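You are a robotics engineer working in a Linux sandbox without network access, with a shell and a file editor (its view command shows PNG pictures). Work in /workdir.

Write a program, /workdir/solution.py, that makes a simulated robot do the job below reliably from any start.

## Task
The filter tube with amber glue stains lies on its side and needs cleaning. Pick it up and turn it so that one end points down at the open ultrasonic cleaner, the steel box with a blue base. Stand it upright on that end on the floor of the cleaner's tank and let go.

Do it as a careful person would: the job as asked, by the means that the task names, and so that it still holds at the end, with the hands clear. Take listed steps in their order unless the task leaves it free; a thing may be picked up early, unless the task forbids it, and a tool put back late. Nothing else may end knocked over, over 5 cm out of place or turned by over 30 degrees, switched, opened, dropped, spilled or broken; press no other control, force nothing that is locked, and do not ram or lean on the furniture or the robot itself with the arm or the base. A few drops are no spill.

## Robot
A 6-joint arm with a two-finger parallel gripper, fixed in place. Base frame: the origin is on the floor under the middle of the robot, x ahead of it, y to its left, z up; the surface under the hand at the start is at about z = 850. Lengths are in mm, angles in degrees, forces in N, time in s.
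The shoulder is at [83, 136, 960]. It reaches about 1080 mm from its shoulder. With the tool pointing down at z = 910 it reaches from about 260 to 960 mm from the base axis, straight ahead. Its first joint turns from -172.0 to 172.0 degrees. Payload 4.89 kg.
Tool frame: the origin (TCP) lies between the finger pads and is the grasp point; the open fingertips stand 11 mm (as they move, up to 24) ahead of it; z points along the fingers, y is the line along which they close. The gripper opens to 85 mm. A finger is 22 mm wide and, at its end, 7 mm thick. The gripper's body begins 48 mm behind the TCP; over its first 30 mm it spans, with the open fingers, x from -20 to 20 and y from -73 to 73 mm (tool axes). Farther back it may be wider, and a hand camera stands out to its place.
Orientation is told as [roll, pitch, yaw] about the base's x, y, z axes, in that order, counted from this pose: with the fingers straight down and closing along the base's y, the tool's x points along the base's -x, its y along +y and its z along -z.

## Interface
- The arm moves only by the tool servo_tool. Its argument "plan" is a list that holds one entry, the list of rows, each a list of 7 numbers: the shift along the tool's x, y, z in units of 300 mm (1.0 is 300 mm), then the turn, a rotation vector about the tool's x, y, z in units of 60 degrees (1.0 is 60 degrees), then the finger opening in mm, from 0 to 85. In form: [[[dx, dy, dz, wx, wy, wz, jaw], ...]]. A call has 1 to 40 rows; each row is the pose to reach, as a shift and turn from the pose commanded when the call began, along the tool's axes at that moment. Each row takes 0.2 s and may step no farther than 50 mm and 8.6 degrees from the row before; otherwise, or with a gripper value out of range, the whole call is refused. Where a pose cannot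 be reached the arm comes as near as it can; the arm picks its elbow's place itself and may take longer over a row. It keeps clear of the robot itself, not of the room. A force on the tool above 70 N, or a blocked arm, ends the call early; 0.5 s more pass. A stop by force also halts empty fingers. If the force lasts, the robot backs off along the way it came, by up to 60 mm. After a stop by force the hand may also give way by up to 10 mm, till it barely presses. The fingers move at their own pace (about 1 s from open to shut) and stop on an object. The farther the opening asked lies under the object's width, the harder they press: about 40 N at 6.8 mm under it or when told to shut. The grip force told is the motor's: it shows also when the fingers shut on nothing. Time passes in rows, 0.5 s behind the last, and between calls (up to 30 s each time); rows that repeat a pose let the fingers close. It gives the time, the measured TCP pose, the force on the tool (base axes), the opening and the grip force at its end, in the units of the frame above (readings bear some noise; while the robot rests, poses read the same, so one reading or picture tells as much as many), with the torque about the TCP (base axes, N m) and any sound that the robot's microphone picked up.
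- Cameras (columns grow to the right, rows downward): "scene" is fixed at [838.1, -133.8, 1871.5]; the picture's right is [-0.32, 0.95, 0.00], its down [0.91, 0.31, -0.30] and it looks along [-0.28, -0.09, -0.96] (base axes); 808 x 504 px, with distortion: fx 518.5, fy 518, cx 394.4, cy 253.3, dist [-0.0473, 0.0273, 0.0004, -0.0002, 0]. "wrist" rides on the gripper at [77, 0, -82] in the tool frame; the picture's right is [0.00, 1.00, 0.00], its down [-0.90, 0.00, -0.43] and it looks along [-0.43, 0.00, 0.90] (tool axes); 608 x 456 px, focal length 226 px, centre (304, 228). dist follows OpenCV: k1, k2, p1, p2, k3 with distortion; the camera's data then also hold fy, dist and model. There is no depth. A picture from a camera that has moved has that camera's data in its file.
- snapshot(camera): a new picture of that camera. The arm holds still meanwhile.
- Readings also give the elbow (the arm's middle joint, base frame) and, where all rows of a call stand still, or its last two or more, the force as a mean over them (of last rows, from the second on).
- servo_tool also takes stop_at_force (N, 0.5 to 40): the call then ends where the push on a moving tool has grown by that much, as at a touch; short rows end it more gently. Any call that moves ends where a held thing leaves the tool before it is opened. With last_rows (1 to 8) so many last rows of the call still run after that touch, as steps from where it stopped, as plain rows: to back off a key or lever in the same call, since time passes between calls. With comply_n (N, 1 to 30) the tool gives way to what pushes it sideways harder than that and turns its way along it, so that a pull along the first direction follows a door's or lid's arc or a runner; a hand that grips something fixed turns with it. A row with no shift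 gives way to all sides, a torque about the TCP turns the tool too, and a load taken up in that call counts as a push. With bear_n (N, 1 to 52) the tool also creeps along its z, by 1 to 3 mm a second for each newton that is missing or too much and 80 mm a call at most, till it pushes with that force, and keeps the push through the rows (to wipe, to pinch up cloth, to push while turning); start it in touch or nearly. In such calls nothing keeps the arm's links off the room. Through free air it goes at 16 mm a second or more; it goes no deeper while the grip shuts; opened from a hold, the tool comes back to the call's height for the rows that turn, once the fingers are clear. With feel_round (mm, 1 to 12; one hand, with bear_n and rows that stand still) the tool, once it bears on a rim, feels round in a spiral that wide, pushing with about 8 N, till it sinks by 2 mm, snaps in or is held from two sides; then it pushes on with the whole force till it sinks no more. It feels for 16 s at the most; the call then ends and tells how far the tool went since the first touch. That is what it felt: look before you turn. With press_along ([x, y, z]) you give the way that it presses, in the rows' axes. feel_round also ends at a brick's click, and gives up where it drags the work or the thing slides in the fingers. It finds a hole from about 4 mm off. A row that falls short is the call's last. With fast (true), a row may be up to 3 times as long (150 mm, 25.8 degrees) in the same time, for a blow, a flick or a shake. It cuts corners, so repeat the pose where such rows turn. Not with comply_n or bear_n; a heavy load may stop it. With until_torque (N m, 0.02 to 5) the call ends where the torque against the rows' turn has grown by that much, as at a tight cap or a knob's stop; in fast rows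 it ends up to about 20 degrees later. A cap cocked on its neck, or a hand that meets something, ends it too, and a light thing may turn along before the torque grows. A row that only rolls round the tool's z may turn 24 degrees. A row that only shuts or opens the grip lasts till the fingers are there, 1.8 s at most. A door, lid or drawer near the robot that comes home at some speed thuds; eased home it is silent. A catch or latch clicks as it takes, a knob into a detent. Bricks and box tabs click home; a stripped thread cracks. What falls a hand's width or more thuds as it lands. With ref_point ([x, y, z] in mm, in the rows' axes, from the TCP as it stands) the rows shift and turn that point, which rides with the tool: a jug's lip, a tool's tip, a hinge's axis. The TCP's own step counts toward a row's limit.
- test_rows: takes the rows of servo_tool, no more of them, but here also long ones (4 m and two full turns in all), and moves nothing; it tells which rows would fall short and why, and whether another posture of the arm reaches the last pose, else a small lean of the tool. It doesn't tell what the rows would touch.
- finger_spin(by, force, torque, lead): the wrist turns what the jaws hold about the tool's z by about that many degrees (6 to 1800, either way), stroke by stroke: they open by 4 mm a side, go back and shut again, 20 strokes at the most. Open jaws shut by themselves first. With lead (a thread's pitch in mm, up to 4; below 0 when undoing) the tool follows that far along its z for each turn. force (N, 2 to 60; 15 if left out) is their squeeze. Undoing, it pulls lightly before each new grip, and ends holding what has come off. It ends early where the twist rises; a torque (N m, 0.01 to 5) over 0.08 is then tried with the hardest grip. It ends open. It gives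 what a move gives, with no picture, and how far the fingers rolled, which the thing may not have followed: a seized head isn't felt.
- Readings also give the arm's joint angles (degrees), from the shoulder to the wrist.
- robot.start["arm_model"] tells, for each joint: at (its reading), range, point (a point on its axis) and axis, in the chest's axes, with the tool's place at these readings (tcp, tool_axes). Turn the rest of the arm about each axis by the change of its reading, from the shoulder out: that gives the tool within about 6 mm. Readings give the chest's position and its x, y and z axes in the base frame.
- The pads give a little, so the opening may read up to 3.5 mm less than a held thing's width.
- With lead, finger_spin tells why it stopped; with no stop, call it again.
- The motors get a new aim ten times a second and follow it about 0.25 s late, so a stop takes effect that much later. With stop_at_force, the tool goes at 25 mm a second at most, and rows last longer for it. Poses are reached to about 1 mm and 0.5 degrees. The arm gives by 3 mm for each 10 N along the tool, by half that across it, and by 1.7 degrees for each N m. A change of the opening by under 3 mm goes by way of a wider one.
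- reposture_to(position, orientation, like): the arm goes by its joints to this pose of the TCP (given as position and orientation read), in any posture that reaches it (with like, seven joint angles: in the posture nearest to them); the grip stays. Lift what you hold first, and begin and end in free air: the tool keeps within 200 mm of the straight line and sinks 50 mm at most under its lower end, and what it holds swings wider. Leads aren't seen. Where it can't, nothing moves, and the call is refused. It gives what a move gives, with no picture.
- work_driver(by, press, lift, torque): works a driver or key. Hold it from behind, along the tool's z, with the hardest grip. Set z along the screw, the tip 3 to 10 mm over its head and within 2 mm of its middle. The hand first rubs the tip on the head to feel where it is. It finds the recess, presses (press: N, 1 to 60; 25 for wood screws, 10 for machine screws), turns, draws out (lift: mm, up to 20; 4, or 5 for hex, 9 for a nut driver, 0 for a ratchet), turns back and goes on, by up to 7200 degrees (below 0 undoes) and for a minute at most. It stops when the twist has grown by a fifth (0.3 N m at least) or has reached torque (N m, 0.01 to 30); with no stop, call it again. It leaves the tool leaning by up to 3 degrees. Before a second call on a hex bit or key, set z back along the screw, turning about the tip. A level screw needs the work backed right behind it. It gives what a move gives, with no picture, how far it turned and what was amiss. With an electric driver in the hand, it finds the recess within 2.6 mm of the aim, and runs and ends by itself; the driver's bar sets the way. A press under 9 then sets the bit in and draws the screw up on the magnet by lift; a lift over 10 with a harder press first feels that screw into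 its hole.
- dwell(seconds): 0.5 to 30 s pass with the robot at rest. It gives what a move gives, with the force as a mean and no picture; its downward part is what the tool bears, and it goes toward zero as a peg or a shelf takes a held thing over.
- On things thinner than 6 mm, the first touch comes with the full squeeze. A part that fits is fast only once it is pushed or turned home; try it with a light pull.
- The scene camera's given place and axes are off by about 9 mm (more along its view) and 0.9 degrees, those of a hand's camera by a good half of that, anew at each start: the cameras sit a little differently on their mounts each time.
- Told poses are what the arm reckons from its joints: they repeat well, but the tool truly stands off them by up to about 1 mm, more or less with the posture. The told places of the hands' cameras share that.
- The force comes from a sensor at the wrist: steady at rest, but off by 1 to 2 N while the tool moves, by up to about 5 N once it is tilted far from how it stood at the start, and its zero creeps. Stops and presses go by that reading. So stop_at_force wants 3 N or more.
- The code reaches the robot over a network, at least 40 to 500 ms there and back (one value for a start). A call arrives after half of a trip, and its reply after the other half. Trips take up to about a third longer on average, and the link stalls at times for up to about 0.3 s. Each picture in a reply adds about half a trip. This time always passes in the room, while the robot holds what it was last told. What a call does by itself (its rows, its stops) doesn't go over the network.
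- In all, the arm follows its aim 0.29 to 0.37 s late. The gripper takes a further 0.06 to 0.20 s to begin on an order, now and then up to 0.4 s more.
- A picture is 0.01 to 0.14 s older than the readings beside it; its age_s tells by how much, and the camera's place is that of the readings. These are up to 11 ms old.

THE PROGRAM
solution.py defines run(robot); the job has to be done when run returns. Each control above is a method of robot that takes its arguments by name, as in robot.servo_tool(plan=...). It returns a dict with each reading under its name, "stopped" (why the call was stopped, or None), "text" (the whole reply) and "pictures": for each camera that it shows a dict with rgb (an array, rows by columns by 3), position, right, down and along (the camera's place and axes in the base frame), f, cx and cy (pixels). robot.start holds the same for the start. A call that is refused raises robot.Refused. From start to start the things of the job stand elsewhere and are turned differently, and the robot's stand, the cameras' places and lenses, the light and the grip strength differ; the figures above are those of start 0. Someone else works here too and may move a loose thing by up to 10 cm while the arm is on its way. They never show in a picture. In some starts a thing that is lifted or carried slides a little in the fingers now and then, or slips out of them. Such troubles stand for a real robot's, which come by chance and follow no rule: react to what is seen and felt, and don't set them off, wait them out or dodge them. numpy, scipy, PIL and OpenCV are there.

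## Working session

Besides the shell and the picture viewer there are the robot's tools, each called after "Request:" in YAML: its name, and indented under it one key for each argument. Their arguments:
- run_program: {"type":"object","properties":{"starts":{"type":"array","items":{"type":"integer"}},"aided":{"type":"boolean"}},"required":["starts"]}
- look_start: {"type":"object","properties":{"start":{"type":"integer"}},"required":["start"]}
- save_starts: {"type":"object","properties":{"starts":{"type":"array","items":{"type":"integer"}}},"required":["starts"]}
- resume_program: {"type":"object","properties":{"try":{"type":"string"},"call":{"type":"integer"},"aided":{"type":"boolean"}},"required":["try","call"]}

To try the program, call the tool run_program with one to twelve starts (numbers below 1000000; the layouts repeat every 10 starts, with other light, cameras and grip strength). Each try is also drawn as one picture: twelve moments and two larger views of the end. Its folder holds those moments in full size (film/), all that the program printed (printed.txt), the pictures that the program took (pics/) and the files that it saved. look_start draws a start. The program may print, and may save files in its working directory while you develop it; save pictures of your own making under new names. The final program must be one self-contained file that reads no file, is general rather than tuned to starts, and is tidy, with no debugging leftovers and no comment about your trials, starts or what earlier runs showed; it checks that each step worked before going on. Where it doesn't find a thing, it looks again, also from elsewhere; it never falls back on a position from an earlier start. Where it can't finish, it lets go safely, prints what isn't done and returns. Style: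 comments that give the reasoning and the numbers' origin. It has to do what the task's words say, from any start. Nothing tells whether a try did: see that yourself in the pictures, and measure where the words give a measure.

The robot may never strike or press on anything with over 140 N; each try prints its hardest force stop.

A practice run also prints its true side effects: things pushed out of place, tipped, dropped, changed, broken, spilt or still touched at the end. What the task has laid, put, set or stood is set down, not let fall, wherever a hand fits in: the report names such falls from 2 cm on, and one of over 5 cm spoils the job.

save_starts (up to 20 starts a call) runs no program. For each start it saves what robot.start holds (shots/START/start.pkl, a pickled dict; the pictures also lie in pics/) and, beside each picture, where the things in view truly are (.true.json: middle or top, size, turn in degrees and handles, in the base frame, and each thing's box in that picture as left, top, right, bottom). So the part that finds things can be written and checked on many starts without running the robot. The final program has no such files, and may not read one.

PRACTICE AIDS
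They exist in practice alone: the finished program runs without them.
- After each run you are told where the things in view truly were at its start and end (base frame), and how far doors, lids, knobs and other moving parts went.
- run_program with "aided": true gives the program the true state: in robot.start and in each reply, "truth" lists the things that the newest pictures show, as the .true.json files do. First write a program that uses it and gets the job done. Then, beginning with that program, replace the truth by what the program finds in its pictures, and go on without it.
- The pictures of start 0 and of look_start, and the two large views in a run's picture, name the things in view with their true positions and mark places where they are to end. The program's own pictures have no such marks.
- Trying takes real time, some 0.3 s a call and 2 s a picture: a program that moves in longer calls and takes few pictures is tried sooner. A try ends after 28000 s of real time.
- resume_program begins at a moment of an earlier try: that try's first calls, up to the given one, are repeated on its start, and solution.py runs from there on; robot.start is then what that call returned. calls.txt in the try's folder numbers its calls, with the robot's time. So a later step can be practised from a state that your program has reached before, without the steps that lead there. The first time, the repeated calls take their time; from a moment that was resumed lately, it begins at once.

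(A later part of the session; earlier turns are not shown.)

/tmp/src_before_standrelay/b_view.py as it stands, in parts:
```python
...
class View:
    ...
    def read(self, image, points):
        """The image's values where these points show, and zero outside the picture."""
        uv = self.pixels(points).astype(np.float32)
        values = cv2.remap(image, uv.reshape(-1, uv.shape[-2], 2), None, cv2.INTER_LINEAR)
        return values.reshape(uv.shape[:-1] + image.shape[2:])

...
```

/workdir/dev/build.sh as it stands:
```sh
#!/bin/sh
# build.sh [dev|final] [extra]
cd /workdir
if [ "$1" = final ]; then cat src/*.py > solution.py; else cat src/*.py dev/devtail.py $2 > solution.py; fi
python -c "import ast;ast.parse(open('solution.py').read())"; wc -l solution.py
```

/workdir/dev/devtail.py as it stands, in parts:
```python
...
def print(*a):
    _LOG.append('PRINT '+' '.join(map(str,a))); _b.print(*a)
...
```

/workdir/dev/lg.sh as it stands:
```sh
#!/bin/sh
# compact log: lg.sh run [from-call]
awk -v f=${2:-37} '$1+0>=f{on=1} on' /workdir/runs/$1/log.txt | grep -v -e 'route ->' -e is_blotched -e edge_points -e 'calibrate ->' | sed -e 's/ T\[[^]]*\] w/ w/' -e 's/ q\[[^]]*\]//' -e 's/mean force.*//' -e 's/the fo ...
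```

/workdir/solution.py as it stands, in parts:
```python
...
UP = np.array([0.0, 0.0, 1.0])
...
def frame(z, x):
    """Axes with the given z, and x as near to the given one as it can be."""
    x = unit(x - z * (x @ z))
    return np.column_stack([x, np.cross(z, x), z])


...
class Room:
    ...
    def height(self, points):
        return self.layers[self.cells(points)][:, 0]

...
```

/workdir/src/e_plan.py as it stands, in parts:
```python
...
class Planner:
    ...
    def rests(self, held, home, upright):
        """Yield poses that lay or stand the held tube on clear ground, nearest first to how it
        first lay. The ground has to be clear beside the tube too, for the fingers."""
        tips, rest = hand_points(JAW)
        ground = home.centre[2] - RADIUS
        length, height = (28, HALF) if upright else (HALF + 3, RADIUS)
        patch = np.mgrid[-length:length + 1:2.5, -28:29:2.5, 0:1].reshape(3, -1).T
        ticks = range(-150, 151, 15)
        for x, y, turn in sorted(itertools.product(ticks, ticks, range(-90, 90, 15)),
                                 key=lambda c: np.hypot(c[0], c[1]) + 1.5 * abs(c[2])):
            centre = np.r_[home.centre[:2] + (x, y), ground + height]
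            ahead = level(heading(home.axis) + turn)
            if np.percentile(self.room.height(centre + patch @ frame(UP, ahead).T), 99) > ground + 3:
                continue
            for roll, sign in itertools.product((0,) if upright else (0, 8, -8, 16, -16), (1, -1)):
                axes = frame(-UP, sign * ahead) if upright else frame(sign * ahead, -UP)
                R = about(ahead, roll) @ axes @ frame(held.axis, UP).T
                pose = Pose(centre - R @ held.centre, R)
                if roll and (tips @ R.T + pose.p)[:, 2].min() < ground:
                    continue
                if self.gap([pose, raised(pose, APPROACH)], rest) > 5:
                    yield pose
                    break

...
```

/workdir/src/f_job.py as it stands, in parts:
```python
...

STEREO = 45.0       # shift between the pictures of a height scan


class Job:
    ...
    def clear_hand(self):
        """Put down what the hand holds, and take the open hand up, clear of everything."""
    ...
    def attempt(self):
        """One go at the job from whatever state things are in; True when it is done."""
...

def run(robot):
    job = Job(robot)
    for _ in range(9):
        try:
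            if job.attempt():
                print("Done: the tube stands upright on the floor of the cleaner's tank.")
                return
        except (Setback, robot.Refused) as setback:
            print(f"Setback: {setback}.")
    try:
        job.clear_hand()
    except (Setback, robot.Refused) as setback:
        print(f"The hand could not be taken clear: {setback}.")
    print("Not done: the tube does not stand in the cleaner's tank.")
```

Request:
run_program:
  starts: [120,125,128]
  aided: true

```text
start 120: the program ran to its end; ended at 219 s after 86 calls; force stops 0; side effects: none; picture: runs/017_start120/film.png
truly, at the start (base frame, mm): used filter screen middle [562.0, -506.0, 868.0], turned 45.0 degrees; counter zero key middle [450.0, -349.0, 912.0], slid to -0.0 (shut 0.0, open 2.0); pulse counter plug middle [394.0, -182.0, 950.0], turned 45.0 degrees; wine-red-ring seal kit middle [212.0, -566.0, 859.0], turned 45.0 degrees; pulse counter cord middle [394.0, -237.0, 867.0]; encoder wheel crank middle [526.0, -314.0, 914.0], turned to 0.0 degrees (shut 0.0, open 360.0); solenoid coil middle [296.0, -694.0, 864.0], turned 48.0 degrees; nozzle case lid middle [382.0, -681.0, 869.0], turned to -0.0 degrees (shut 0.0, open 170.0); cleaning wire tube middle [381.0, -681.0, 865.0], turned 2.0 degrees; nozzle case middle [381.0, -681.0, 856.0], turned 47.0 degrees; glue nozzle middle [381.0, -680.0, 857.0], turned 47.0 degrees; solenoid coil middle [261.0, -707.0, 864.0], turned 52.0 degrees; nozzle case lid middle [348.0, -720.0, 869.0], turned to -0.0 degrees (shut 0.0, open 170.0); cleaning wire tube middle [347.0, -719.0, 865.0], turned 2.0 degrees; nozzle case middle [347.0, -719.0, 856.0], turned 47.0 degrees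; glue nozzle middle [347.0, -718.0, 857.0], turned 47.0 degrees
truly, at the end (base frame, mm): used filter screen middle [850.0, -60.0, 1003.0], turned 82.0 degrees; cleaner lid middle [802.0, 36.0, 1132.0], turned to 105.0 degrees (shut 0.0, open 105.0); ultrasonic cleaner middle [851.0, -62.0, 947.0], turned 27.0 degrees; coil test key middle [686.0, -177.0, 900.0], slid to -0.0 (shut 0.0, open 2.0); cleaner timer dial middle [850.0, -174.0, 892.0], turned to 0.0 degrees (shut 0.0, open 180.0); coil tester middle [643.0, -191.0, 888.0], turned 45.0 degrees; coil tester plug middle [493.0, -83.0, 950.0], turned 45.0 degrees
truly, parts that move: counter zero key slides from 0 (shut) to 2 (open) mm: -0 at the start, -0 to -0 on the way, -0 at the end; encoder wheel crank turns from 0 (shut) to 360 (open) degrees: 0 at the start, 0 to 0 on the way, 0 at the end; nozzle case lid turns from 0 (shut) to 170 (open) degrees: -0 at the start, -0 to -0 on the way, -0 at the end; nozzle case lid turns from 0 (shut) to 170 (open) degrees: -0 at the start, -0 to -0 on the way, -0 at the end; cleaner lid turns from 0 (shut) to 105 (open) degrees: 105 at the start, 105 to 105 on the way, 105 at the end; coil test key slides from 0 (shut) to 2 (open) mm: -0 at the start, -0 to -0 on the way, -0 at the end; cleaner timer dial turns from 0 (shut) to 180 (open) degrees: 0 at the start, 0 to 0 on the way, 0 at the end; needle case lid turns from 0 (shut) to 170 (open) degrees: -0 at the start, -0 to -0 on the way, -0 at the end
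Done: the tube stands upright on the floor of the cleaner's tank.

start 125: the program ran to its end; ended at 205 s after 87 calls; force stops 0; side effects: none; picture: runs/017_start125/film.png
truly, at the start (base frame, mm): used filter screen middle [491.0, -506.0, 868.0], turned 45.0 degrees; cleaner lid middle [687.0, 4.0, 1132.0], turned to 105.0 degrees (shut 0.0, open 105.0); coil tester plug middle [423.0, -83.0, 950.0], turned 45.0 degrees; ultrasonic cleaner plug middle [656.0, 150.0, 950.0], turned 45.0 degrees; coil test key middle [615.0, -177.0, 900.0], slid to -0.0 (shut 0.0, open 2.0); ultrasonic cleaner middle [794.0, -22.0, 947.0], turned 76.0 degrees; ultrasonic cleaner cord middle [665.0, 52.0, 867.0]; coil tester middle [573.0, -191.0, 888.0], turned 45.0 degrees; coil tester cord middle [459.0, -126.0, 865.0]; pulse counter plug middle [324.0, -182.0, 950.0], turned 45.0 degrees; cleaner timer dial middle [878.0, -96.0, 892.0], turned to 0.0 degrees (shut 0.0, open 180.0); encoder wheel crank middle [455.0, -314.0, 914.0], turned to 0.0 degrees (shut 0.0, open 360.0); cleaner start key middle [892.0, 22.0, 894.0], slid to -0.0 (shut 0.0, open 2.0); sponge middle [841.0, -233.0, 866.0]; wire basket middle [714.0, -346.0, 897.0], turned 45.0 degrees
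truly, at the end (base frame, mm): used filter screen middle [791.0, 3.0, 1003.0], turned 142.0 degrees; cleaner lid middle [687.0, 4.0, 1132.0], turned to 105.0 degrees (shut 0.0, open 105.0); ultrasonic cleaner middle [794.0, -22.0, 947.0], turned 76.0 degrees; coil test key middle [615.0, -177.0, 900.0], slid to -0.0 (shut 0.0, open 2.0); cleaner timer dial middle [878.0, -96.0, 892.0], turned to 0.0 degrees (shut 0.0, open 180.0); coil tester middle [573.0, -191.0, 888.0], turned 45.0 degrees; coil tester plug middle [423.0, -83.0, 950.0], turned 45.0 degrees
truly, parts that move: cleaner lid turns from 0 (shut) to 105 (open) degrees: 105 at the start, 105 to 105 on the way, 105 at the end; coil test key slides from 0 (shut) to 2 (open) mm: -0 at the start, -0 to -0 on the way, -0 at the end; cleaner timer dial turns from 0 (shut) to 180 (open) degrees: 0 at the start, 0 to 0 on the way, 0 at the end; encoder wheel crank turns from 0 (shut) to 360 (open) degrees: 0 at the start, 0 to 0 on the way, 0 at the end; cleaner start key slides from 0 (shut) to 2 (open) mm: -0 at the start, -0 to -0 on the way, -0 at the end; counter zero key slides from 0 (shut) to 2 (open) mm: -0 at the start, -0 to -0 on the way, -0 at the end; nozzle case lid turns from 0 (shut) to 170 (open) degrees: -0 at the start, -0 to -0 on the way, -0 at the end; needle case lid turns from 0 (shut) to 170 (open) degrees: -0 at the start, -0 to -0 on the way, -0 at the end
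Done: the tube stands upright on the floor of the cleaner's tank.

start 128: the program ran to its end; ended at 222 s after 87 calls; force stops 0; side effects: none; picture: runs/017_start128/film.png
truly, at the start (base frame, mm): used filter screen middle [705.0, -61.0, 868.0], turned 90.0 degrees; pulse counter plug middle [358.0, 50.0, 950.0], turned 90.0 degrees; encoder wheel crank middle [543.0, 50.0, 914.0], turned to 0.0 degrees (shut 0.0, open 360.0); counter zero key middle [515.0, -28.0, 912.0], slid to -0.0 (shut 0.0, open 2.0); coil tester plug middle [358.0, 190.0, 950.0], turned 90.0 degrees; pulse counter cord middle [396.0, 12.0, 867.0]; coil tester cord middle [413.0, 185.0, 865.0]; coil tester middle [540.0, 220.0, 888.0], turned 90.0 degrees; coil test key middle [560.0, 260.0, 900.0], slid to -0.0 (shut 0.0, open 2.0); used strainer disc middle [690.0, 28.0, 855.0], turned 90.0 degrees; steel parts tray middle [705.0, -5.0, 859.0], turned 90.0 degrees
truly, at the end (base frame, mm): used filter screen middle [559.0, 574.0, 1003.0], turned -129.0 degrees; cleaner lid middle [462.0, 573.0, 1132.0], turned to 105.0 degrees (shut 0.0, open 105.0); ultrasonic cleaner middle [571.0, 553.0, 947.0], turned 80.0 degrees; cleaner timer dial middle [659.0, 484.0, 892.0], turned to 0.0 degrees (shut 0.0, open 180.0); ultrasonic cleaner plug middle [358.0, 520.0, 950.0], turned 90.0 degrees; coil test key middle [560.0, 260.0, 900.0], slid to -0.0 (shut 0.0, open 2.0); air pump knob middle [920.0, 565.0, 1042.0], slid to -0.0 (shut 0.0, open 60.0); cleaner start key middle [666.0, 603.0, 894.0], slid to -0.0 (shut 0.0, open 2.0)
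truly, parts that move: encoder wheel crank turns from 0 (shut) to 360 (open) degrees: 0 at the start, 0 to 0 on the way, 0 at the end; counter zero key slides from 0 (shut) to 2 (open) mm: -0 at the start, -0 to -0 on the way, -0 at the end; coil test key slides from 0 (shut) to 2 (open) mm: -0 at the start, -0 to -0 on the way, -0 at the end; cleaner lid turns from 0 (shut) to 105 (open) degrees: 105 at the start, 105 to 105 on the way, 105 at the end; gauge plunger slides from 0 (shut) to 25 (open) mm: -0 at the start, -0 to -0 on the way, -0 at the end; cleaner timer dial turns from 0 (shut) to 180 (open) degrees: 0 at the start, 0 to 0 on the way, 0 at the end; cleaner start key slides from 0 (shut) to 2 (open) mm: -0 at the start, -0 to -0 on the way, -0 at the end; nozzle case lid turns from 0 (shut) to 170 (open) degrees: -0 at the start, -0 to -0 on the way, -0 at the end
Done: the tube stands upright on the floor of the cleaner's tank.
```

```bash
cd /workdir && dev/lg.sh 017_start125 37
```

```text
37 t82.7 n28 [521.0, -538.9, 960.9] F[-2.8, 1.7, -0.3] w85.0 
38 t84.6 n2 [520.9, -538.9, 960.9] F[-2.7, 1.7, -0.3] w39.9 
39 t87.3 n9 [520.4, -538.4, 920.2] F[-2.8, 2.1, -0.3] w39.9 
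40 snap wrist ([491.0, -506.0, 868.0], 45.0, 90)
  fit_tube -> (T[ 490.3 -506.7  867.2] h-45.8 e0.0, 0.82)
41 t89.0 n2 [518.9, -536.8, 920.5] F[-2.6, 1.6, -0.7] w39.9 
42 t91.5 n8 [519.1, -537.2, 897.8] F[-2.4, 1.7, -0.2] w39.9 
43 t93.2 n4 [527.0, -529.0, 898.2] F[-2.9, 1.7, -0.7] w39.9 
44 t96.5 n12 [527.1, -529.2, 880.7] F[-2.4, 1.9, -0.1] w39.9 
45 snap wrist ([493.0, -504.0, 868.0], 48.0, 90)
  fit_tube -> (T[ 492.4 -504.5  867.2] h-43.1 e0.0, 0.89)
46 t98.6 n2 [527.2, -529.3, 880.9] F[-2.1, 2.0, 0.1] w28.7 
47 snap wrist ([496.0, -497.0, 868.0], 45.0, 90)
  fit_tube -> (T[ 496.2 -498.1  867.2] h-45.2 e-0.0, 0.87)
48 t101.3 n7 [527.2, -529.3, 920.8] F[-2.8, 1.7, -1.5] w28.7 
  place -> (P[ 793.2   -4.5 1045. ] h91 l20 s-1, 12.98)
  final_grasp -> (17.00, P[ 511.7 -508.   951.7] h-169 l20 s-1, T[ 9.2  0.  41.3] h0.0 e70.0, 13.00, [ 0. -0.  0.])
  better_place -> P[ 496.7 -499.3  953.6] h-45 l58 s-1
49 t104.2 n6 [527.3, -529.2, 1040.6] F[-2.0, 1.6, -1.1] w28.7 
50 t108.2 n15 [495.9, -498.9, 1094.2] F[1.7, -1.0, 0.3] w28.3 
51 t114.2 n26 [496.7, -499.1, 966.4] F[1.6, -0.9, 1.0] w28.3 
52 t117.3 n15 [496.6, -499.4, 954.5] F[1.5, -1.1, 1.8] w28.3 stopped in row 11: TOUCH
  feel_down -> True
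53 t119.0 n2 [496.5, -499.4, 954.5] F[1.6, -0.9, 1.3] w39.5 
54 t121.6 n9 [496.6, -499.2, 994.3] F[1.5, -1.0, 0.9] w39.5 
55 t123.1 n3 [495.9, -499.2, 1034.2] F[1.4, -0.5, 0.9] w39.5 
56 t125.0 n5 [496.5, -499.0, 1124.4] F[1.3, -0.6, 0.7] w39.5 
57 t127.1 n2 [496.5, -499.0, 1124.2] F[1.4, -0.8, 0.6] w85.0 
58 t133.7 n28 [488.8, -419.0, 1113.3] F[1.3, -0.8, 0.2] w85.0 
59 snap wrist ([507.0, -508.0, 911.0], 56.0, 180)
60 t136.4 n7 [375.9, -518.2, 1113.9] F[1.1, -0.5, 0.5] w85.0 
61 snap wrist ([507.0, -508.0, 911.0], 56.0, 180)
  fit_tube -> (T[ 505.7 -509.7  910.5] h0.0 e90.0, 0.62)
  standing_tube -> T[ 505.7 -509.7  910.5] h0.0 e90.0
  find_standing -> T[ 505.7 -509.7  910.5] h0.0 e90.0
  place -> (P[ 793.2   -4.5 1045. ] h91 l20 s-1, 12.98)
  final_grasp -> (17.00, P[ 500.2 -509.7  952.5] h0 l20 s-1, T[ 9.2 -0.  41.3] h0.0 e70.0, 13.00, [-0.  0.  0.])
62 t145.7 n35 [499.9, -509.7, 1032.8] F[0.8, -0.3, 0.4] w85.0 
63 t147.6 n2 [499.9, -509.7, 1032.8] F[0.7, -0.4, 0.6] w40.2 
64 t150.3 n9 [500.1, -508.9, 992.9] F[1.1, -0.2, 0.9] w40.2 
65 snap wrist ([507.0, -508.0, 911.0], 56.0, 180)
  fit_tube -> (T[ 505.7 -508.8  909.6] h90.0 e89.6, 0.81)
66 t152.1 n2 [500.1, -509.0, 991.8] F[1.1, -0.1, 0.7] w40.2 
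67 t154.6 n8 [500.1, -508.1, 969.0] F[1.0, -0.1, 0.9] w40.2 
68 t157.9 n12 [500.3, -508.5, 951.7] F[1.1, -0.3, 1.2] w40.2 
69 snap wrist ([507.0, -508.0, 911.0], 56.0, 180)
  fit_tube -> (T[ 505.7 -509.   910. ] h90.0 e89.7, 0.94)
70 t160.0 n2 [500.3, -508.5, 951.9] F[1.2, -0.3, 0.9] w28.7 
71 snap wrist ([507.0, -508.0, 911.0], 56.0, 180)
  fit_tube -> (T[ 505.7 -507.9  909.8] h90.0 e88.0, 0.84)
72 t162.7 n7 [500.3, -508.1, 991.2] F[0.9, 0.0, -0.1] w28.7 
73 t164.8 n6 [500.0, -508.1, 1111.7] F[0.9, -0.1, -0.5] w28.7 
74 snap wrist ([506.0, -508.0, 1071.0], 56.0, 180)
  follow_slide -> (T[ 9.6  0.6 40.8] h-5.4 e70.2, 0.95)
  place -> (P[ 794.6   -3.9 1044.6] h91 l20 s-1, 12.03)
75 t173.4 n32 [794.5, -3.5, 1169.6] F[-1.1, 0.9, -0.4] w28.7 
76 snap wrist ([793.0, 3.0, 1129.0], 142.0, 178)
  follow_slide -> (T[10.2  1.2 40.6] h-5.4 e70.3, 0.91)
  fit_cleaner -> (C[ 792.7  -26.9 1044. ] 76.5, 0.62)
77 t179.8 n23 [794.7, -3.2, 1057.1] F[-1.0, 0.9, -0.2] w28.3 
78 t182.9 n15 [794.0, -3.3, 1044.3] F[-0.5, 0.7, 0.7] w28.3 stopped in row 12: TOUCH
  feel_down -> True
79 t184.7 n2 [794.0, -3.3, 1044.3] F[-1.0, 0.8, 0.3] w52.1 
80 t187.4 n9 [794.1, -3.5, 1083.7] F[-0.7, 1.4, -0.2] w52.1 
81 t189.3 n5 [793.7, -2.8, 1174.5] F[-1.0, 1.2, -0.1] w52.1 
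82 t191.2 n2 [793.7, -3.0, 1174.3] F[-1.5, 1.1, -0.2] w85.0 
83 t200.3 n40 [739.8, 0.2, 1284.4] F[0.4, -0.1, 0.3] w85.0 
84 t201.8 n3 [716.3, 25.7, 1285.7] F[0.6, -0.1, 0.3] w85.0 
85 snap wrist ([791.0, 3.0, 1003.0], 142.0, 180)
86 t204.3 n6 [712.6, -124.0, 1286.4] F[0.7, 0.4, 0.4] w85.0 
87 snap wrist ([791.0, 3.0, 1003.0], 142.0, 180)
  fit_tube -> (T[7.926e+02 4.000e-01 1.003e+03] h0.0 e90.0, 0.48)
  standing_tube -> T[7.926e+02 4.000e-01 1.003e+03] h0.0 e90.0
  find_standing -> T[7.926e+02 4.000e-01 1.003e+03] h0.0 e90.0
PRINT Done: the tube stands upright on the floor of the cleaner's tank.
```

View /workdir/runs/017_start125/film.png

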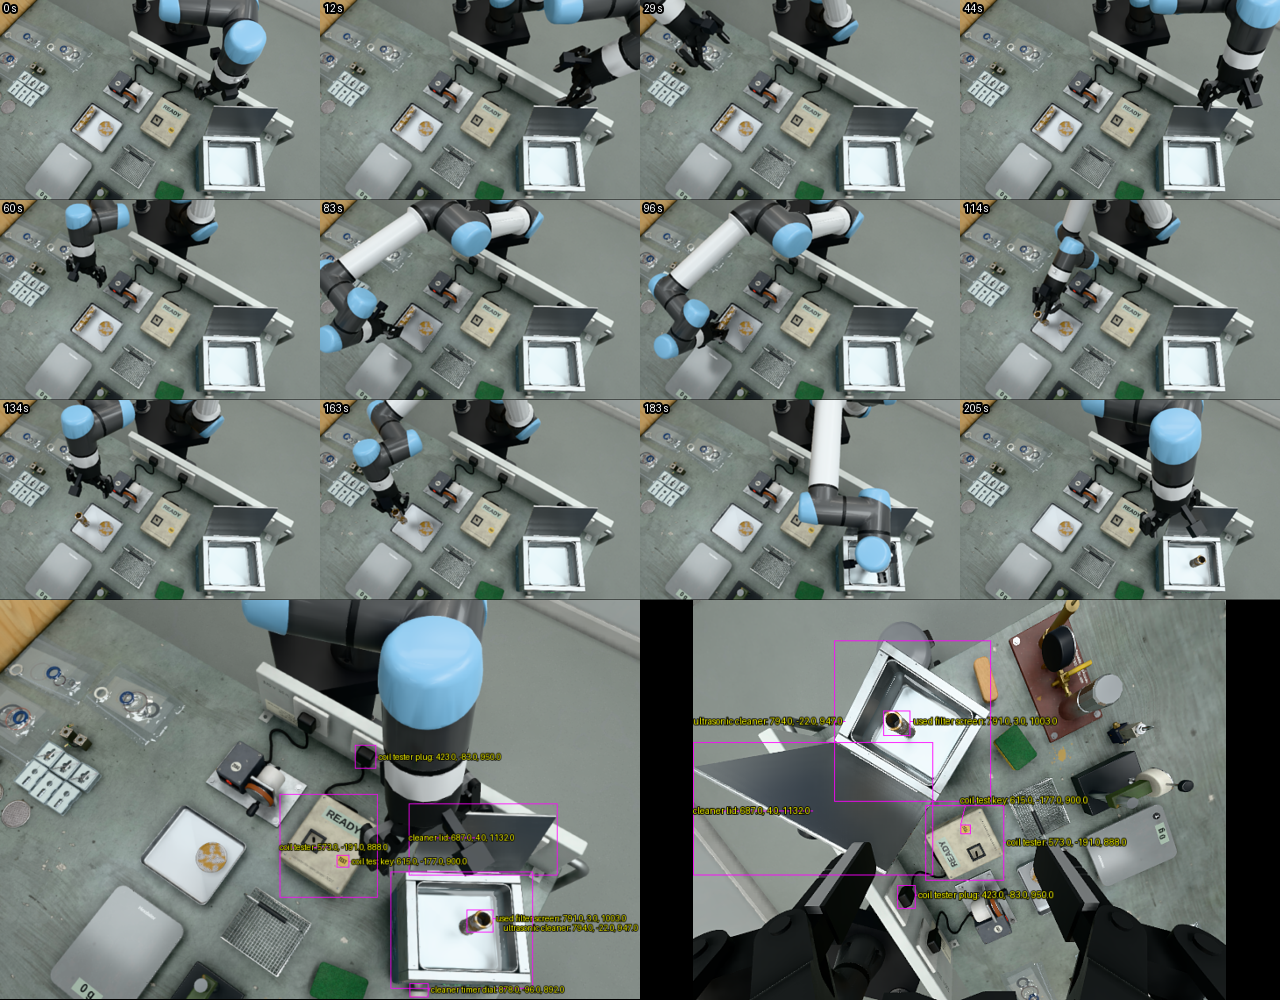

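```bash
cd /workdir && grep -h -e PRINT -e follow_slide -e find_standing -e better_place runs/017_start120/log.txt runs/017_start128/log.txt | cut -c1-140; python - <<'EOF'
p='src/f_job.py'; s=open(p).read()
old=s[s.index('def run(robot):'):]
new='''def run(robot):
    # A picture with nothing usable in it shows as an error of the numeric libraries. That is a
    # reason to look again like any other, and none to leave the tube hanging in the hand.
    setbacks = (Setback, robot.Refused, ValueError, IndexError, cv2.error)
    job = Job(robot)
    for _ in range(GOES):
        try:
            if job.attempt():
                print("Done: the tube stands upright on the floor of the cleaner's tank.")
                return
        except setbacks as setback:
            print(f"Setback: {setback}.")
    try:
        job.clear_hand()
    except setbacks as setback:
        print(f"The hand could not be taken clear: {setback}.")
    print("Not done: the tube does not stand in the cleaner's tank.")
'''
s=s.replace(old,new)
s=s.replace('''STEREO = 45.0       # shift between the pictures of a height scan
''','''STEREO = 45.0       # shift between the pictures of a height scan
GOES = 9            # the job takes one go, or two with a regrasp; the rest are for setbacks
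''')
open(p,'w').write(s)
EOF
awk 'length>100{print FILENAME": "FNR}' src/*.py
```

```text
  better_place -> P[ 491.3 -542.5  956.5] h-45 l66 s-1 [0.8s]
  find_standing -> T[ 498.5 -552.8  908.5] h0.0 e90.0 [0.3s]
  follow_slide -> (T[ 8.2  0.1 41.3] h-2.1 e70.0, 0.97) [0.5s]
  follow_slide -> (T[ 9.6  0.2 39.2] h-2.2 e70.8, 0.97) [0.6s]
  find_standing -> T[ 849.4  -61.7 1003. ] h0.0 e90.0 [0.4s]
PRINT Done: the tube stands upright on the floor of the cleaner's tank.
  better_place -> P[692.9 -48.8 955.3] h-0 l58 s-1 [0.7s]
  find_standing -> T[704.  -50.7 912.7] h0.0 e90.0 [0.3s]
  follow_slide -> (T[ 7.8  0.8 35.7] h4.9 e70.5, 0.98) [0.5s]
  follow_slide -> (T[ 8.9  0.3 35.7] h4.8 e70.2, 0.96) [0.5s]
  find_standing -> T[ 561.   571.2 1003. ] h0.0 e90.0 [0.4s]
PRINT Done: the tube stands upright on the floor of the cleaner's tank.
src/e_plan.py: 217
```

```bash
cd /workdir && python - <<'EOF'
p='src/e_plan.py'; s=open(p).read()
s=s.replace('''            if np.percentile(self.room.height(centre + patch @ frame(UP, ahead).T), 99) > ground + 3:
                continue
''','''            heights = self.room.height(centre + patch @ frame(UP, ahead).T)
            if np.percentile(heights, 99) > ground + 3:
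                continue
''')
open(p,'w').write(s)
EOF
awk 'length>100{print FILENAME": "FNR}' src/*.py; dev/build.sh final; python -m pyflakes solution.py 2>&1 | head
```

```text
1399 solution.py
python3.13: No module named pyflakes
```

Request:
run_program:
  starts: [200,201,202,203,204,205,206,207,208,209]

```text
start 200: the program ran to its end; ended at 262 s after 128 calls; force stops 0; side effects: none; picture: runs/018_start200/film.png
truly, at the start (base frame, mm): used filter screen middle [562.0, -506.0, 868.0], turned 45.0 degrees; coil tester plug middle [493.0, -83.0, 950.0], turned 45.0 degrees; cleaner lid middle [802.0, 36.0, 1132.0], turned to 105.0 degrees (shut 0.0, open 105.0); pulse counter plug middle [394.0, -182.0, 950.0], turned 45.0 degrees; ultrasonic cleaner plug middle [727.0, 150.0, 950.0], turned 45.0 degrees
truly, at the end (base frame, mm): used filter screen middle [852.0, -62.0, 1003.0], turned -102.0 degrees; cleaner lid middle [802.0, 36.0, 1132.0], turned to 105.0 degrees (shut 0.0, open 105.0); ultrasonic cleaner middle [851.0, -62.0, 947.0], turned 27.0 degrees; coil test key middle [686.0, -177.0, 900.0], slid to -0.0 (shut 0.0, open 2.0); cleaner timer dial middle [850.0, -174.0, 892.0], turned to 0.0 degrees (shut 0.0, open 180.0); coil tester middle [643.0, -191.0, 888.0], turned 45.0 degrees; coil tester plug middle [493.0, -83.0, 950.0], turned 45.0 degrees
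truly, parts that move: cleaner lid turns from 0 (shut) to 105 (open) degrees: 105 at the start, 105 to 105 on the way, 105 at the end; coil test key slides from 0 (shut) to 2 (open) mm: -0 at the start, -0 to -0 on the way, -0 at the end; encoder wheel crank turns from 0 (shut) to 360 (open) degrees: 0 at the start, 0 to 0 on the way, 0 at the end; counter zero key slides from 0 (shut) to 2 (open) mm: -0 at the start, -0 to -0 on the way, -0 at the end; cleaner timer dial turns from 0 (shut) to 180 (open) degrees: 0 at the start, 0 to 0 on the way, 0 at the end; nozzle case lid turns from 0 (shut) to 170 (open) degrees: -0 at the start, -0 to -0 on the way, -0 at the end; needle case lid turns from 0 (shut) to 170 (open) degrees: -0 at the start, -0 to -0 on the way, -0 at the end; nozzle case lid turns from 0 (shut) to 170 (open) degrees: -0 at the start, -0 to -0 on the way, -0 at the end
Setback: the tube slipped out of the fingers.
Setback: the tube slipped out of the fingers.
Done: the tube stands upright on the floor of the cleaner's tank.

start 201: the program ran to its end; ended at 137 s after 65 calls; force stops 0; side effects: none; picture: runs/018_start201/film.png
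truly, at the start (base frame, mm): used filter screen middle [526.0, -542.0, 868.0], turned 45.0 degrees; coil tester plug middle [458.0, -119.0, 950.0], turned 45.0 degrees; coil test key middle [650.0, -212.0, 900.0], slid to -0.0 (shut 0.0, open 2.0); cleaner timer dial middle [691.0, -102.0, 892.0], turned to 0.0 degrees (shut 0.0, open 180.0); coil tester middle [608.0, -226.0, 888.0], turned 45.0 degrees; coil tester cord middle [494.0, -161.0, 865.0]; ultrasonic cleaner middle [801.0, -83.0, 947.0], turned -53.0 degrees; encoder wheel crank middle [490.0, -349.0, 914.0], turned to 0.0 degrees (shut 0.0, open 360.0); cleaner start key middle [774.0, -187.0, 894.0], slid to -0.0 (shut 0.0, open 2.0); cleaner lid middle [889.0, -16.0, 1132.0], turned to 105.0 degrees (shut 0.0, open 105.0); ultrasonic cleaner plug middle [692.0, 114.0, 950.0], turned 45.0 degrees; counter zero key middle [415.0, -384.0, 912.0], slid to -0.0 (shut 0.0, open 2.0); pulse counter cord middle [359.0, -272.0, 867.0]; ultrasonic cleaner cord middle [769.0, 60.0, 866.0]; wire basket middle [750.0, -382.0, 897.0], turned 45.0 degrees; sponge middle [877.0, -269.0, 866.0]
truly, at the end (base frame, mm): used filter screen middle [801.0, -84.0, 1003.0], turned -56.0 degrees; cleaner lid middle [889.0, -16.0, 1132.0], turned to 105.0 degrees (shut 0.0, open 105.0); ultrasonic cleaner middle [801.0, -83.0, 947.0], turned -53.0 degrees; coil test key middle [650.0, -212.0, 900.0], slid to -0.0 (shut 0.0, open 2.0); cleaner timer dial middle [691.0, -102.0, 892.0], turned to 0.0 degrees (shut 0.0, open 180.0); coil tester middle [608.0, -226.0, 888.0], turned 45.0 degrees; coil tester plug middle [458.0, -119.0, 950.0], turned 45.0 degrees; ultrasonic cleaner plug middle [692.0, 114.0, 950.0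], turned 45.0 degrees; sponge middle [877.0, -269.0, 866.0]; wire basket middle [750.0, -382.0, 897.0], turned 45.0 degrees; encoder wheel crank middle [490.0, -349.0, 914.0], turned to 0.0 degrees (shut 0.0, open 360.0); coil tester cord middle [494.0, -161.0, 865.0]; ultrasonic cleaner cord middle [769.0, 60.0, 866.0]; filter housing cap middle [1008.0, -364.0, 965.0], turned 45.0 degrees; pulse counter plug middle [359.0, -218.0, 950.0], turned 45.0 degrees; parts brush middle [997.0, -149.0, 867.0], turned 37.0 degrees
truly, parts that move: coil test key slides from 0 (shut) to 2 (open) mm: -0 at the start, -0 to -0 on the way, -0 at the end; cleaner timer dial turns from 0 (shut) to 180 (open) degrees: 0 at the start, 0 to 0 on the way, 0 at the end; encoder wheel crank turns from 0 (shut) to 360 (open) degrees: 0 at the start, 0 to 0 on the way, 0 at the end; cleaner start key slides from 0 (shut) to 2 (open) mm: -0 at the start, -0 to -0 on the way, -0 at the end; cleaner lid turns from 0 (shut) to 105 (open) degrees: 105 at the start, 105 to 105 on the way, 105 at the end; counter zero key slides from 0 (shut) to 2 (open) mm: -0 at the start, -0 to -0 on the way, -0 at the end; nozzle case lid turns from 0 (shut) to 170 (open) degrees: -0 at the start, -0 to -0 on the way, -0 at the end; needle case lid turns from 0 (shut) to 170 (open) degrees: -0 at the start, -0 to -0 on the way, -0 at the end
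Done: the tube stands upright on the floor of the cleaner's tank.

start 202: the program ran to its end; ended at 178 s after 88 calls; force stops 0; side effects: none; picture: runs/018_start202/film.png
truly, at the start (base frame, mm): used filter screen middle [805.0, -561.0, 868.0], turned 90.0 degrees; cleaner lid middle [556.0, -72.0, 1132.0], turned to 105.0 degrees (shut 0.0, open 105.0); coil tester plug middle [458.0, -310.0, 950.0], turned 90.0 degrees; pulse counter plug middle [458.0, -450.0, 950.0], turned 90.0 degrees; coil test key middle [660.0, -240.0, 900.0], slid to -0.0 (shut 0.0, open 2.0); coil tester cord middle [514.0, -315.0, 865.0]; coil tester middle [640.0, -280.0, 888.0], turned 90.0 degrees; ultrasonic cleaner plug middle [458.0, 20.0, 950.0], turned 90.0 degrees; encoder wheel crank middle [644.0, -450.0, 914.0], turned to 0.0 degrees (shut 0.0, open 360.0); ultrasonic cleaner cord middle [522.0, -43.0, 867.0]; ultrasonic cleaner middle [620.0, 18.0, 947.0], turned 145.0 degrees; pulse counter cord middle [497.0, -488.0, 867.0]; counter zero key middle [615.0, -528.0, 912.0], slid to -0.0 (shut 0.0, open 2.0)
truly, at the end (base frame, mm): used filter screen middle [619.0, 19.0, 1003.0], turned 11.0 degrees; cleaner lid middle [556.0, -72.0, 1132.0], turned to 105.0 degrees (shut 0.0, open 105.0); ultrasonic cleaner plug middle [458.0, 20.0, 950.0], turned 90.0 degrees; ultrasonic cleaner middle [620.0, 18.0, 947.0], turned 145.0 degrees; ultrasonic cleaner cord middle [522.0, -43.0, 867.0]; coil tester plug middle [458.0, -310.0, 950.0], turned 90.0 degrees; coil test key middle [660.0, -240.0, 900.0], slid to -0.0 (shut 0.0, open 2.0)
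truly, parts that move: cleaner lid turns from 0 (shut) to 105 (open) degrees: 105 at the start, 105 to 105 on the way, 105 at the end; coil test key slides from 0 (shut) to 2 (open) mm: -0 at the start, -0 to -0 on the way, -0 at the end; encoder wheel crank turns from 0 (shut) to 360 (open) degrees: 0 at the start, 0 to 0 on the way, 0 at the end; counter zero key slides from 0 (shut) to 2 (open) mm: -0 at the start, -0 to -0 on the way, -0 at the end; nozzle case lid turns from 0 (shut) to 170 (open) degrees: -0 at the start, -0 to -0 on the way, -0 at the end; needle case lid turns from 0 (shut) to 170 (open) degrees: -0 at the start, -0 to -0 on the way, -0 at the end; gauge plunger slides from 0 (shut) to 25 (open) mm: -0 at the start, -0 to -0 on the way, -0 at the end; nozzle case lid turns from 0 (shut) to 170 (open) degrees: -0 at the start, -0 to -0 on the way, -0 at the end
Setback: the tube is not where it was.
Done: the tube stands upright on the floor of the cleaner's tank.

start 203: the program ran to its end; ended at 133 s after 62 calls; force stops 0; side effects: none; picture: runs/018_start203/film.png
truly, at the start (base frame, mm): used filter screen middle [455.0, -542.0, 868.0], turned 45.0 degrees; encoder wheel crank middle [420.0, -349.0, 914.0], turned to 0.0 degrees (shut 0.0, open 360.0); counter zero key middle [344.0, -384.0, 912.0], slid to -0.0 (shut 0.0, open 2.0); pulse counter plug middle [288.0, -218.0, 950.0], turned 45.0 degrees; coil tester plug middle [387.0, -119.0, 950.0], turned 45.0 degrees; coil test key middle [580.0, -212.0, 900.0], slid to -0.0 (shut 0.0, open 2.0); coil tester middle [537.0, -226.0, 888.0], turned 45.0 degrees; used strainer disc middle [508.0, -468.0, 855.0], turned 45.0 degrees; pulse counter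 cord middle [288.0, -272.0, 867.0]; coil tester cord middle [423.0, -161.0, 865.0]; steel parts tray middle [495.0, -502.0, 859.0], turned 45.0 degrees; wire basket middle [679.0, -382.0, 897.0], turned 45.0 degrees
truly, at the end (base frame, mm): used filter screen middle [783.0, -30.0, 1003.0], turned 146.0 degrees; cleaner lid middle [709.0, 48.0, 1132.0], turned to 105.0 degrees (shut 0.0, open 105.0); ultrasonic cleaner middle [788.0, -30.0, 947.0], turned 45.0 degrees; cleaner timer dial middle [822.0, -137.0, 892.0], turned to 0.0 degrees (shut 0.0, open 180.0); coil test key middle [580.0, -212.0, 900.0], slid to -0.0 (shut 0.0, open 2.0); ultrasonic cleaner plug middle [621.0, 114.0, 950.0], turned 45.0 degrees; air pump knob middle [1050.0, -251.0, 1042.0], slid to -0.0 (shut 0.0, open 60.0); coil tester middle [537.0, -226.0, 888.0], turned 45.0 degrees
truly, parts that move: encoder wheel crank turns from 0 (shut) to 360 (open) degrees: 0 at the start, 0 to 0 on the way, 0 at the end; counter zero key slides from 0 (shut) to 2 (open) mm: -0 at the start, -0 to -0 on the way, -0 at the end; coil test key slides from 0 (shut) to 2 (open) mm: -0 at the start, -0 to -0 on the way, -0 at the end; cleaner lid turns from 0 (shut) to 105 (open) degrees: 105 at the start, 105 to 105 on the way, 105 at the end; gauge plunger slides from 0 (shut) to 25 (open) mm: -0 at the start, -0 to -0 on the way, -0 at the end; cleaner timer dial turns from 0 (shut) to 180 (open) degrees: 0 at the start, 0 to 0 on the way, 0 at the end; nozzle case lid turns from 0 (shut) to 170 (open) degrees: -0 at the start, -0 to -0 on the way, -0 at the end; needle case lid turns from 0 (shut) to 170 (open) degrees: -0 at the start, -0 to -0 on the way, -0 at the end
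Done: the tube stands upright on the floor of the cleaner's tank.

start 204: the program ran to its end; ended at 138 s after 65 calls; force stops 0; side effects: none; picture: runs/018_start204/film.png
truly, at the start (base frame, mm): used filter screen middle [491.0, -506.0, 868.0], turned 45.0 degrees; coil tester plug middle [423.0, -83.0, 950.0], turned 45.0 degrees; ultrasonic cleaner plug middle [656.0, 150.0, 950.0], turned 45.0 degrees; pulse counter plug middle [324.0, -182.0, 950.0], turned 45.0 degrees; coil tester cord middle [459.0, -126.0, 865.0]
truly, at the end (base frame, mm): used filter screen middle [830.0, 16.0, 1003.0], turned -53.0 degrees; cleaner lid middle [904.0, 100.0, 1132.0], turned to 105.0 degrees (shut 0.0, open 105.0); ultrasonic cleaner middle [832.0, 17.0, 947.0], turned -41.0 degrees; cleaner start key middle [826.0, -90.0, 894.0], slid to -0.0 (shut 0.0, open 2.0); cleaner timer dial middle [727.0, -24.0, 892.0], turned to 0.0 degrees (shut 0.0, open 180.0); coil test key middle [615.0, -177.0, 900.0], slid to -0.0 (shut 0.0, open 2.0); ultrasonic cleaner plug middle [656.0, 150.0, 950.0], turned 45.0 degrees; sponge middle [841.0, -234.0, 866.0]; coil tester middle [573.0, -191.0, 888.0], turned 45.0 degrees; air pump knob middle [1085.0, -216.0, 1042.0], slid to -0.0 (shut 0.0, open 60.0); parts brush middle [962.0, -113.0, 867.0], turned 37.0 degrees; filter housing cap middle [972.0, -329.0, 965.0], turned 45.0 degrees; ultrasonic cleaner cord middle [761.0, 134.0, 868.0]; coil tester plug middle [423.0, -83.0, 950.0], turned 45.0 degrees; wire basket middle [714.0, -346.0, 897.0], turned 45.0 degrees
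truly, parts that move: coil test key slides from 0 (shut) to 2 (open) mm: -0 at the start, -0 to -0 on the way, -0 at the end; encoder wheel crank turns from 0 (shut) to 360 (open) degrees: 0 at the start, 0 to 0 on the way, 0 at the end; cleaner lid turns from 0 (shut) to 105 (open) degrees: 105 at the start, 105 to 105 on the way, 105 at the end; cleaner timer dial turns from 0 (shut) to 180 (open) degrees: 0 at the start, 0 to 0 on the way, 0 at the end; cleaner start key slides from 0 (shut) to 2 (open) mm: -0 at the start, -0 to -0 on the way, -0 at the end; counter zero key slides from 0 (shut) to 2 (open) mm: -0 at the start, -0 to -0 on the way, -0 at the end; nozzle case lid turns from 0 (shut) to 170 (open) degrees: -0 at the start, -0 to -0 on the way, -0 at the end; needle case lid turns from 0 (shut) to 170 (open) degrees: -0 at the start, -0 to -0 on the way, -0 at the end
Done: the tube stands upright on the floor of the cleaner's tank.

start 205: the program ran to its end; ended at 264 s after 129 calls; force stops 0; side effects: none; picture: runs/018_start205/film.png
truly, at the start (base frame, mm): used filter screen middle [491.0, -506.0, 868.0], turned 45.0 degrees; pulse counter plug middle [324.0, -182.0, 950.0], turned 45.0 degrees; counter zero key middle [380.0, -349.0, 912.0], slid to -0.0 (shut 0.0, open 2.0); encoder wheel crank middle [455.0, -314.0, 914.0], turned to 0.0 degrees (shut 0.0, open 360.0); pulse counter cord middle [324.0, -237.0, 867.0]; coil tester plug middle [423.0, -83.0, 950.0], turned 45.0 degrees
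truly, at the end (base frame, mm): used filter screen middle [794.0, -20.0, 1003.0], turned -46.0 degrees; cleaner lid middle [687.0, 4.0, 1132.0], turned to 105.0 degrees (shut 0.0, open 105.0); ultrasonic cleaner middle [794.0, -22.0, 947.0], turned 76.0 degrees; coil test key middle [615.0, -177.0, 900.0], slid to -0.0 (shut 0.0, open 2.0); cleaner timer dial middle [878.0, -96.0, 892.0], turned to 0.0 degrees (shut 0.0, open 180.0); ultrasonic cleaner plug middle [656.0, 150.0, 950.0], turned 45.0 degrees; coil tester middle [573.0, -191.0, 888.0], turned 45.0 degrees; coil tester plug middle [423.0, -83.0, 950.0], turned 45.0 degrees
truly, parts that move: counter zero key slides from 0 (shut) to 2 (open) mm: -0 at the start, -0 to -0 on the way, -0 at the end; encoder wheel crank turns from 0 (shut) to 360 (open) degrees: 0 at the start, 0 to 0 on the way, 0 at the end; cleaner lid turns from 0 (shut) to 105 (open) degrees: 105 at the start, 105 to 105 on the way, 105 at the end; coil test key slides from 0 (shut) to 2 (open) mm: -0 at the start, -0 to -0 on the way, -0 at the end; gauge plunger slides from 0 (shut) to 25 (open) mm: -0 at the start, -0 to -0 on the way, -0 at the end; cleaner timer dial turns from 0 (shut) to 180 (open) degrees: 0 at the start, 0 to 0 on the way, 0 at the end; nozzle case lid turns from 0 (shut) to 170 (open) degrees: -0 at the start, -0 to -0 on the way, -0 at the end; needle case lid turns from 0 (shut) to 170 (open) degrees: -0 at the start, -0 to -0 on the way, -0 at the end
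Setback: the tube slipped out of the fingers.
Setback: the tube slipped out of the fingers.
Done: the tube stands upright on the floor of the cleaner's tank.

start 206: the program ran to its end; ended at 1035 s after 462 calls; force stops 0; side effects: none; picture: runs/018_start206/film.png
truly, at the start (base frame, mm): used filter screen middle [805.0, 39.0, 868.0], turned 90.0 degrees; coil tester plug middle [458.0, 290.0, 950.0], turned 90.0 degrees; pulse counter plug middle [458.0, 150.0, 950.0], turned 90.0 degrees; coil tester cord middle [514.0, 285.0, 865.0]; ultrasonic cleaner plug middle [458.0, 620.0, 950.0], turned 90.0 degrees; coil test key middle [660.0, 360.0, 900.0], slid to -0.0 (shut 0.0, open 2.0); coil tester middle [640.0, 320.0, 888.0], turned 90.0 degrees; encoder wheel crank middle [643.0, 150.0, 914.0], turned to 0.0 degrees (shut 0.0, open 360.0); pulse counter cord middle [496.0, 112.0, 867.0]; cleaner timer dial middle [565.0, 625.0, 892.0], turned to 0.0 degrees (shut 0.0, open 180.0); counter zero key middle [615.0, 72.0, 912.0], slid to -0.0 (shut 0.0, open 2.0)
truly, at the end (base frame, mm): used filter screen middle [813.0, 75.0, 869.0], turned 74.0 degrees
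truly, parts that move: coil test key slides from 0 (shut) to 2 (open) mm: -0 at the start, -0 to -0 on the way, -0 at the end; encoder wheel crank turns from 0 (shut) to 360 (open) degrees: 0 at the start, 0 to 0 on the way, 0 at the end; cleaner timer dial turns from 0 (shut) to 180 (open) degrees: 0 at the start, 0 to 0 on the way, 0 at the end; counter zero key slides from 0 (shut) to 2 (open) mm: -0 at the start, -0 to -0 on the way, -0 at the end; cleaner lid turns from 0 (shut) to 105 (open) degrees: 104.9 at the start, 104.9 to 104.9 on the way, 104.9 at the end; cleaner start key slides from 0 (shut) to 2 (open) mm: -0 at the start, -0 to -0 on the way, -0 at the end; nozzle case lid turns from 0 (shut) to 170 (open) degrees: -0 at the start, -0 to -0 on the way, -0 at the end; needle case lid turns from 0 (shut) to 170 (open) degrees: -0 at the start, -0 to -0 on the way, -0 at the end
Setback: the tube slipped out of the fingers.
Setback: the tube was not found.
Setback: the tube was not found.
Setback: the tube was not found.
Setback: the tube was not found.
Setback: the tube was not found.
Setback: the tube was not found.
Setback: the tube was not found.
Not done: the tube does not stand in the cleaner's tank.

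start 207: the program ran to its end; ended at 199 s after 85 calls; force stops 0; side effects: none; picture: runs/018_start207/film.png
truly, at the start (base frame, mm): used filter screen middle [562.0, -506.0, 868.0], turned 45.0 degrees; cleaner lid middle [707.0, 35.0, 1132.0], turned to 105.0 degrees (shut 0.0, open 105.0); coil tester plug middle [493.0, -83.0, 950.0], turned 45.0 degrees; ultrasonic cleaner plug middle [727.0, 150.0, 950.0], turned 45.0 degrees; pulse counter plug middle [394.0, -182.0, 950.0], turned 45.0 degrees; ultrasonic cleaner cord middle [695.0, 78.0, 866.0]; coil tester cord middle [530.0, -126.0, 865.0]; ultrasonic cleaner middle [779.0, -49.0, 947.0], turned 41.0 degrees
truly, at the end (base frame, mm): used filter screen middle [788.0, -40.0, 1003.0], turned -36.0 degrees; cleaner lid middle [707.0, 35.0, 1132.0], turned to 105.0 degrees (shut 0.0, open 105.0); ultrasonic cleaner middle [779.0, -49.0, 947.0], turned 41.0 degrees; coil test key middle [686.0, -177.0, 900.0], slid to -0.0 (shut 0.0, open 2.0); coil tester plug middle [493.0, -83.0, 950.0], turned 45.0 degrees; cleaner timer dial middle [804.0, -158.0, 892.0], turned to 0.0 degrees (shut 0.0, open 180.0); coil tester middle [643.0, -191.0, 888.0], turned 45.0 degrees; encoder wheel crank middle [526.0, -314.0, 914.0], turned to 0.0 degrees (shut 0.0, open 360.0); ultrasonic cleaner plug middle [727.0, 150.0, 950.0], turned 45.0 degrees; pulse counter plug middle [394.0, -182.0, 950.0], turned 45.0 degrees
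truly, parts that move: cleaner lid turns from 0 (shut) to 105 (open) degrees: 105 at the start, 105 to 105 on the way, 105 at the end; coil test key slides from 0 (shut) to 2 (open) mm: -0 at the start, -0 to -0 on the way, -0 at the end; encoder wheel crank turns from 0 (shut) to 360 (open) degrees: 0 at the start, 0 to 0 on the way, 0 at the end; counter zero key slides from 0 (shut) to 2 (open) mm: -0 at the start, -0 to -0 on the way, -0 at the end; cleaner timer dial turns from 0 (shut) to 180 (open) degrees: 0 at the start, 0 to 0 on the way, 0 at the end; nozzle case lid turns from 0 (shut) to 170 (open) degrees: -0 at the start, -0 to -0 on the way, -0 at the end; needle case lid turns from 0 (shut) to 170 (open) degrees: -0 at the start, -0 to -0 on the way, -0 at the end; nozzle case lid turns from 0 (shut) to 170 (open) degrees: -0 at the start, -0 to -0 on the way, -0 at the end
Setback: the tube is not where it was.
Done: the tube stands upright on the floor of the cleaner's tank.

start 208: the program ran to its end; ended at 238 s after 119 calls; force stops 0; side effects: none; picture: runs/018_start208/film.png
truly, at the start (base frame, mm): used filter screen middle [705.0, -61.0, 868.0], turned 90.0 degrees; counter zero key middle [515.0, -28.0, 912.0], slid to -0.0 (shut 0.0, open 2.0); encoder wheel crank middle [543.0, 50.0, 914.0], turned to 0.0 degrees (shut 0.0, open 360.0); pulse counter plug middle [358.0, 50.0, 950.0], turned 90.0 degrees; pulse counter cord middle [396.0, 12.0, 867.0]; steel parts tray middle [705.0, -5.0, 859.0], turned 90.0 degrees; nozzle case lid middle [702.0, -311.0, 869.0], turned to -0.0 degrees (shut 0.0, open 170.0); used strainer disc middle [690.0, 28.0, 855.0], turned 90.0 degrees; cleaning wire tube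 middle [701.0, -311.0, 865.0], turned 47.0 degrees; wine-red-ring seal kit middle [500.0, -350.0, 859.0], turned 90.0 degrees; nozzle case middle [701.0, -311.0, 856.0], turned 92.0 degrees; glue nozzle middle [700.0, -311.0, 857.0], turned 92.0 degrees; solenoid coil middle [650.0, -382.0, 864.0], turned 93.0 degrees; nozzle case lid middle [705.0, -362.0, 869.0], turned to -0.0 degrees (shut 0.0, open 170.0); cleaning wire tube middle [704.0, -363.0, 865.0], turned 47.0 degrees; needle case lid middle [762.0, -318.0, 863.0], turned to -0.0 degrees (shut 0.0, open 170.0)
truly, at the end (base frame, mm): used filter screen middle [569.0, 553.0, 1003.0], turned 22.0 degrees; cleaner lid middle [462.0, 573.0, 1132.0], turned to 105.0 degrees (shut 0.0, open 105.0); ultrasonic cleaner middle [571.0, 553.0, 947.0], turned 80.0 degrees; cleaner timer dial middle [659.0, 484.0, 892.0], turned to 0.0 degrees (shut 0.0, open 180.0); coil test key middle [560.0, 260.0, 900.0], slid to -0.0 (shut 0.0, open 2.0); air pump knob middle [920.0, 565.0, 1042.0], slid to -0.0 (shut 0.0, open 60.0)
truly, parts that move: counter zero key slides from 0 (shut) to 2 (open) mm: -0 at the start, -0 to -0 on the way, -0 at the end; encoder wheel crank turns from 0 (shut) to 360 (open) degrees: 0 at the start, 0 to 0 on the way, 0 at the end; nozzle case lid turns from 0 (shut) to 170 (open) degrees: -0 at the start, -0 to -0 on the way, -0 at the end; nozzle case lid turns from 0 (shut) to 170 (open) degrees: -0 at the start, -0 to -0 on the way, -0 at the end; needle case lid turns from 0 (shut) to 170 (open) degrees: -0 at the start, -0 to -0 on the way, -0 at the end; cleaner lid turns from 0 (shut) to 105 (open) degrees: 105 at the start, 105 to 105 on the way, 105 at the end; coil test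 key slides from 0 (shut) to 2 (open) mm: -0 at the start, -0 to -0 on the way, -0 at the end; gauge plunger slides from 0 (shut) to 25 (open) mm: -0 at the start, -0 to -0 on the way, -0 at the end
Setback: the tube is not where it was.
Setback: the tube slipped out of the fingers.
Done: the tube stands upright on the floor of the cleaner's tank.

start 209: the program ran to its end; ended at 149 s after 63 calls; force stops 0; side effects: none; picture: runs/018_start209/film.png
truly, at the start (base frame, mm): used filter screen middle [754.0, 385.0, 868.0], turned 135.0 degrees; coil tester plug middle [331.0, 317.0, 950.0], turned 135.0 degrees; pulse counter plug middle [430.0, 218.0, 950.0], turned 135.0 degrees; cleaner lid middle [295.0, 551.0, 1134.0], turned to 100.0 degrees (shut 0.0, open 105.0); encoder wheel crank middle [561.0, 349.0, 914.0], turned to 0.0 degrees (shut 0.0, open 360.0); coil tester cord middle [374.0, 353.0, 865.0]; counter zero key middle [596.0, 274.0, 912.0], slid to -0.0 (shut 0.0, open 2.0); pulse counter cord middle [484.0, 218.0, 867.0]; coil tester middle [438.0, 467.0, 888.0], turned 135.0 degrees; coil test key middle [424.0, 509.0, 900.0], slid to -0.0 (shut 0.0, open 2.0)
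truly, at the end (base frame, mm): used filter screen middle [237.0, 655.0, 1003.0], turned -58.0 degrees; cleaner lid middle [295.0, 551.0, 1134.0], turned to 100.1 degrees (shut 0.0, open 105.0); ultrasonic cleaner middle [248.0, 643.0, 947.0], turned -153.0 degrees; coil test key middle [424.0, 509.0, 900.0], slid to -0.0 (shut 0.0, open 2.0); coil tester plug middle [331.0, 317.0, 950.0], turned 135.0 degrees; ultrasonic cleaner plug middle [98.0, 550.0, 950.0], turned 135.0 degrees; coil tester middle [438.0, 467.0, 888.0], turned 135.0 degrees; ultrasonic cleaner cord middle [217.0, 552.0, 868.0]
truly, parts that move: cleaner lid turns from 0 (shut) to 105 (open) degrees: 100 at the start, 100 to 100.1 on the way, 100.1 at the end; encoder wheel crank turns from 0 (shut) to 360 (open) degrees: 0 at the start, 0 to 0 on the way, 0 at the end; counter zero key slides from 0 (shut) to 2 (open) mm: -0 at the start, -0 to -0 on the way, -0 at the end; coil test key slides from 0 (shut) to 2 (open) mm: -0 at the start, -0 to -0 on the way, -0 at the end; cleaner timer dial turns from 0 (shut) to 180 (open) degrees: 0 at the start, 0 to 0 on the way, 0 at the end; nozzle case lid turns from 0 (shut) to 170 (open) degrees: -0 at the start, -0 to -0 on the way, -0 at the end; needle case lid turns from 0 (shut) to 170 (open) degrees: -0 at the start, -0 to -0 on the way, -0 at the end; nozzle case lid turns from 0 (shut) to 170 (open) degrees: -0 at the start, -0 to -0 on the way, -0 at the end
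Done: the tube stands upright on the floor of the cleaner's tank.
```

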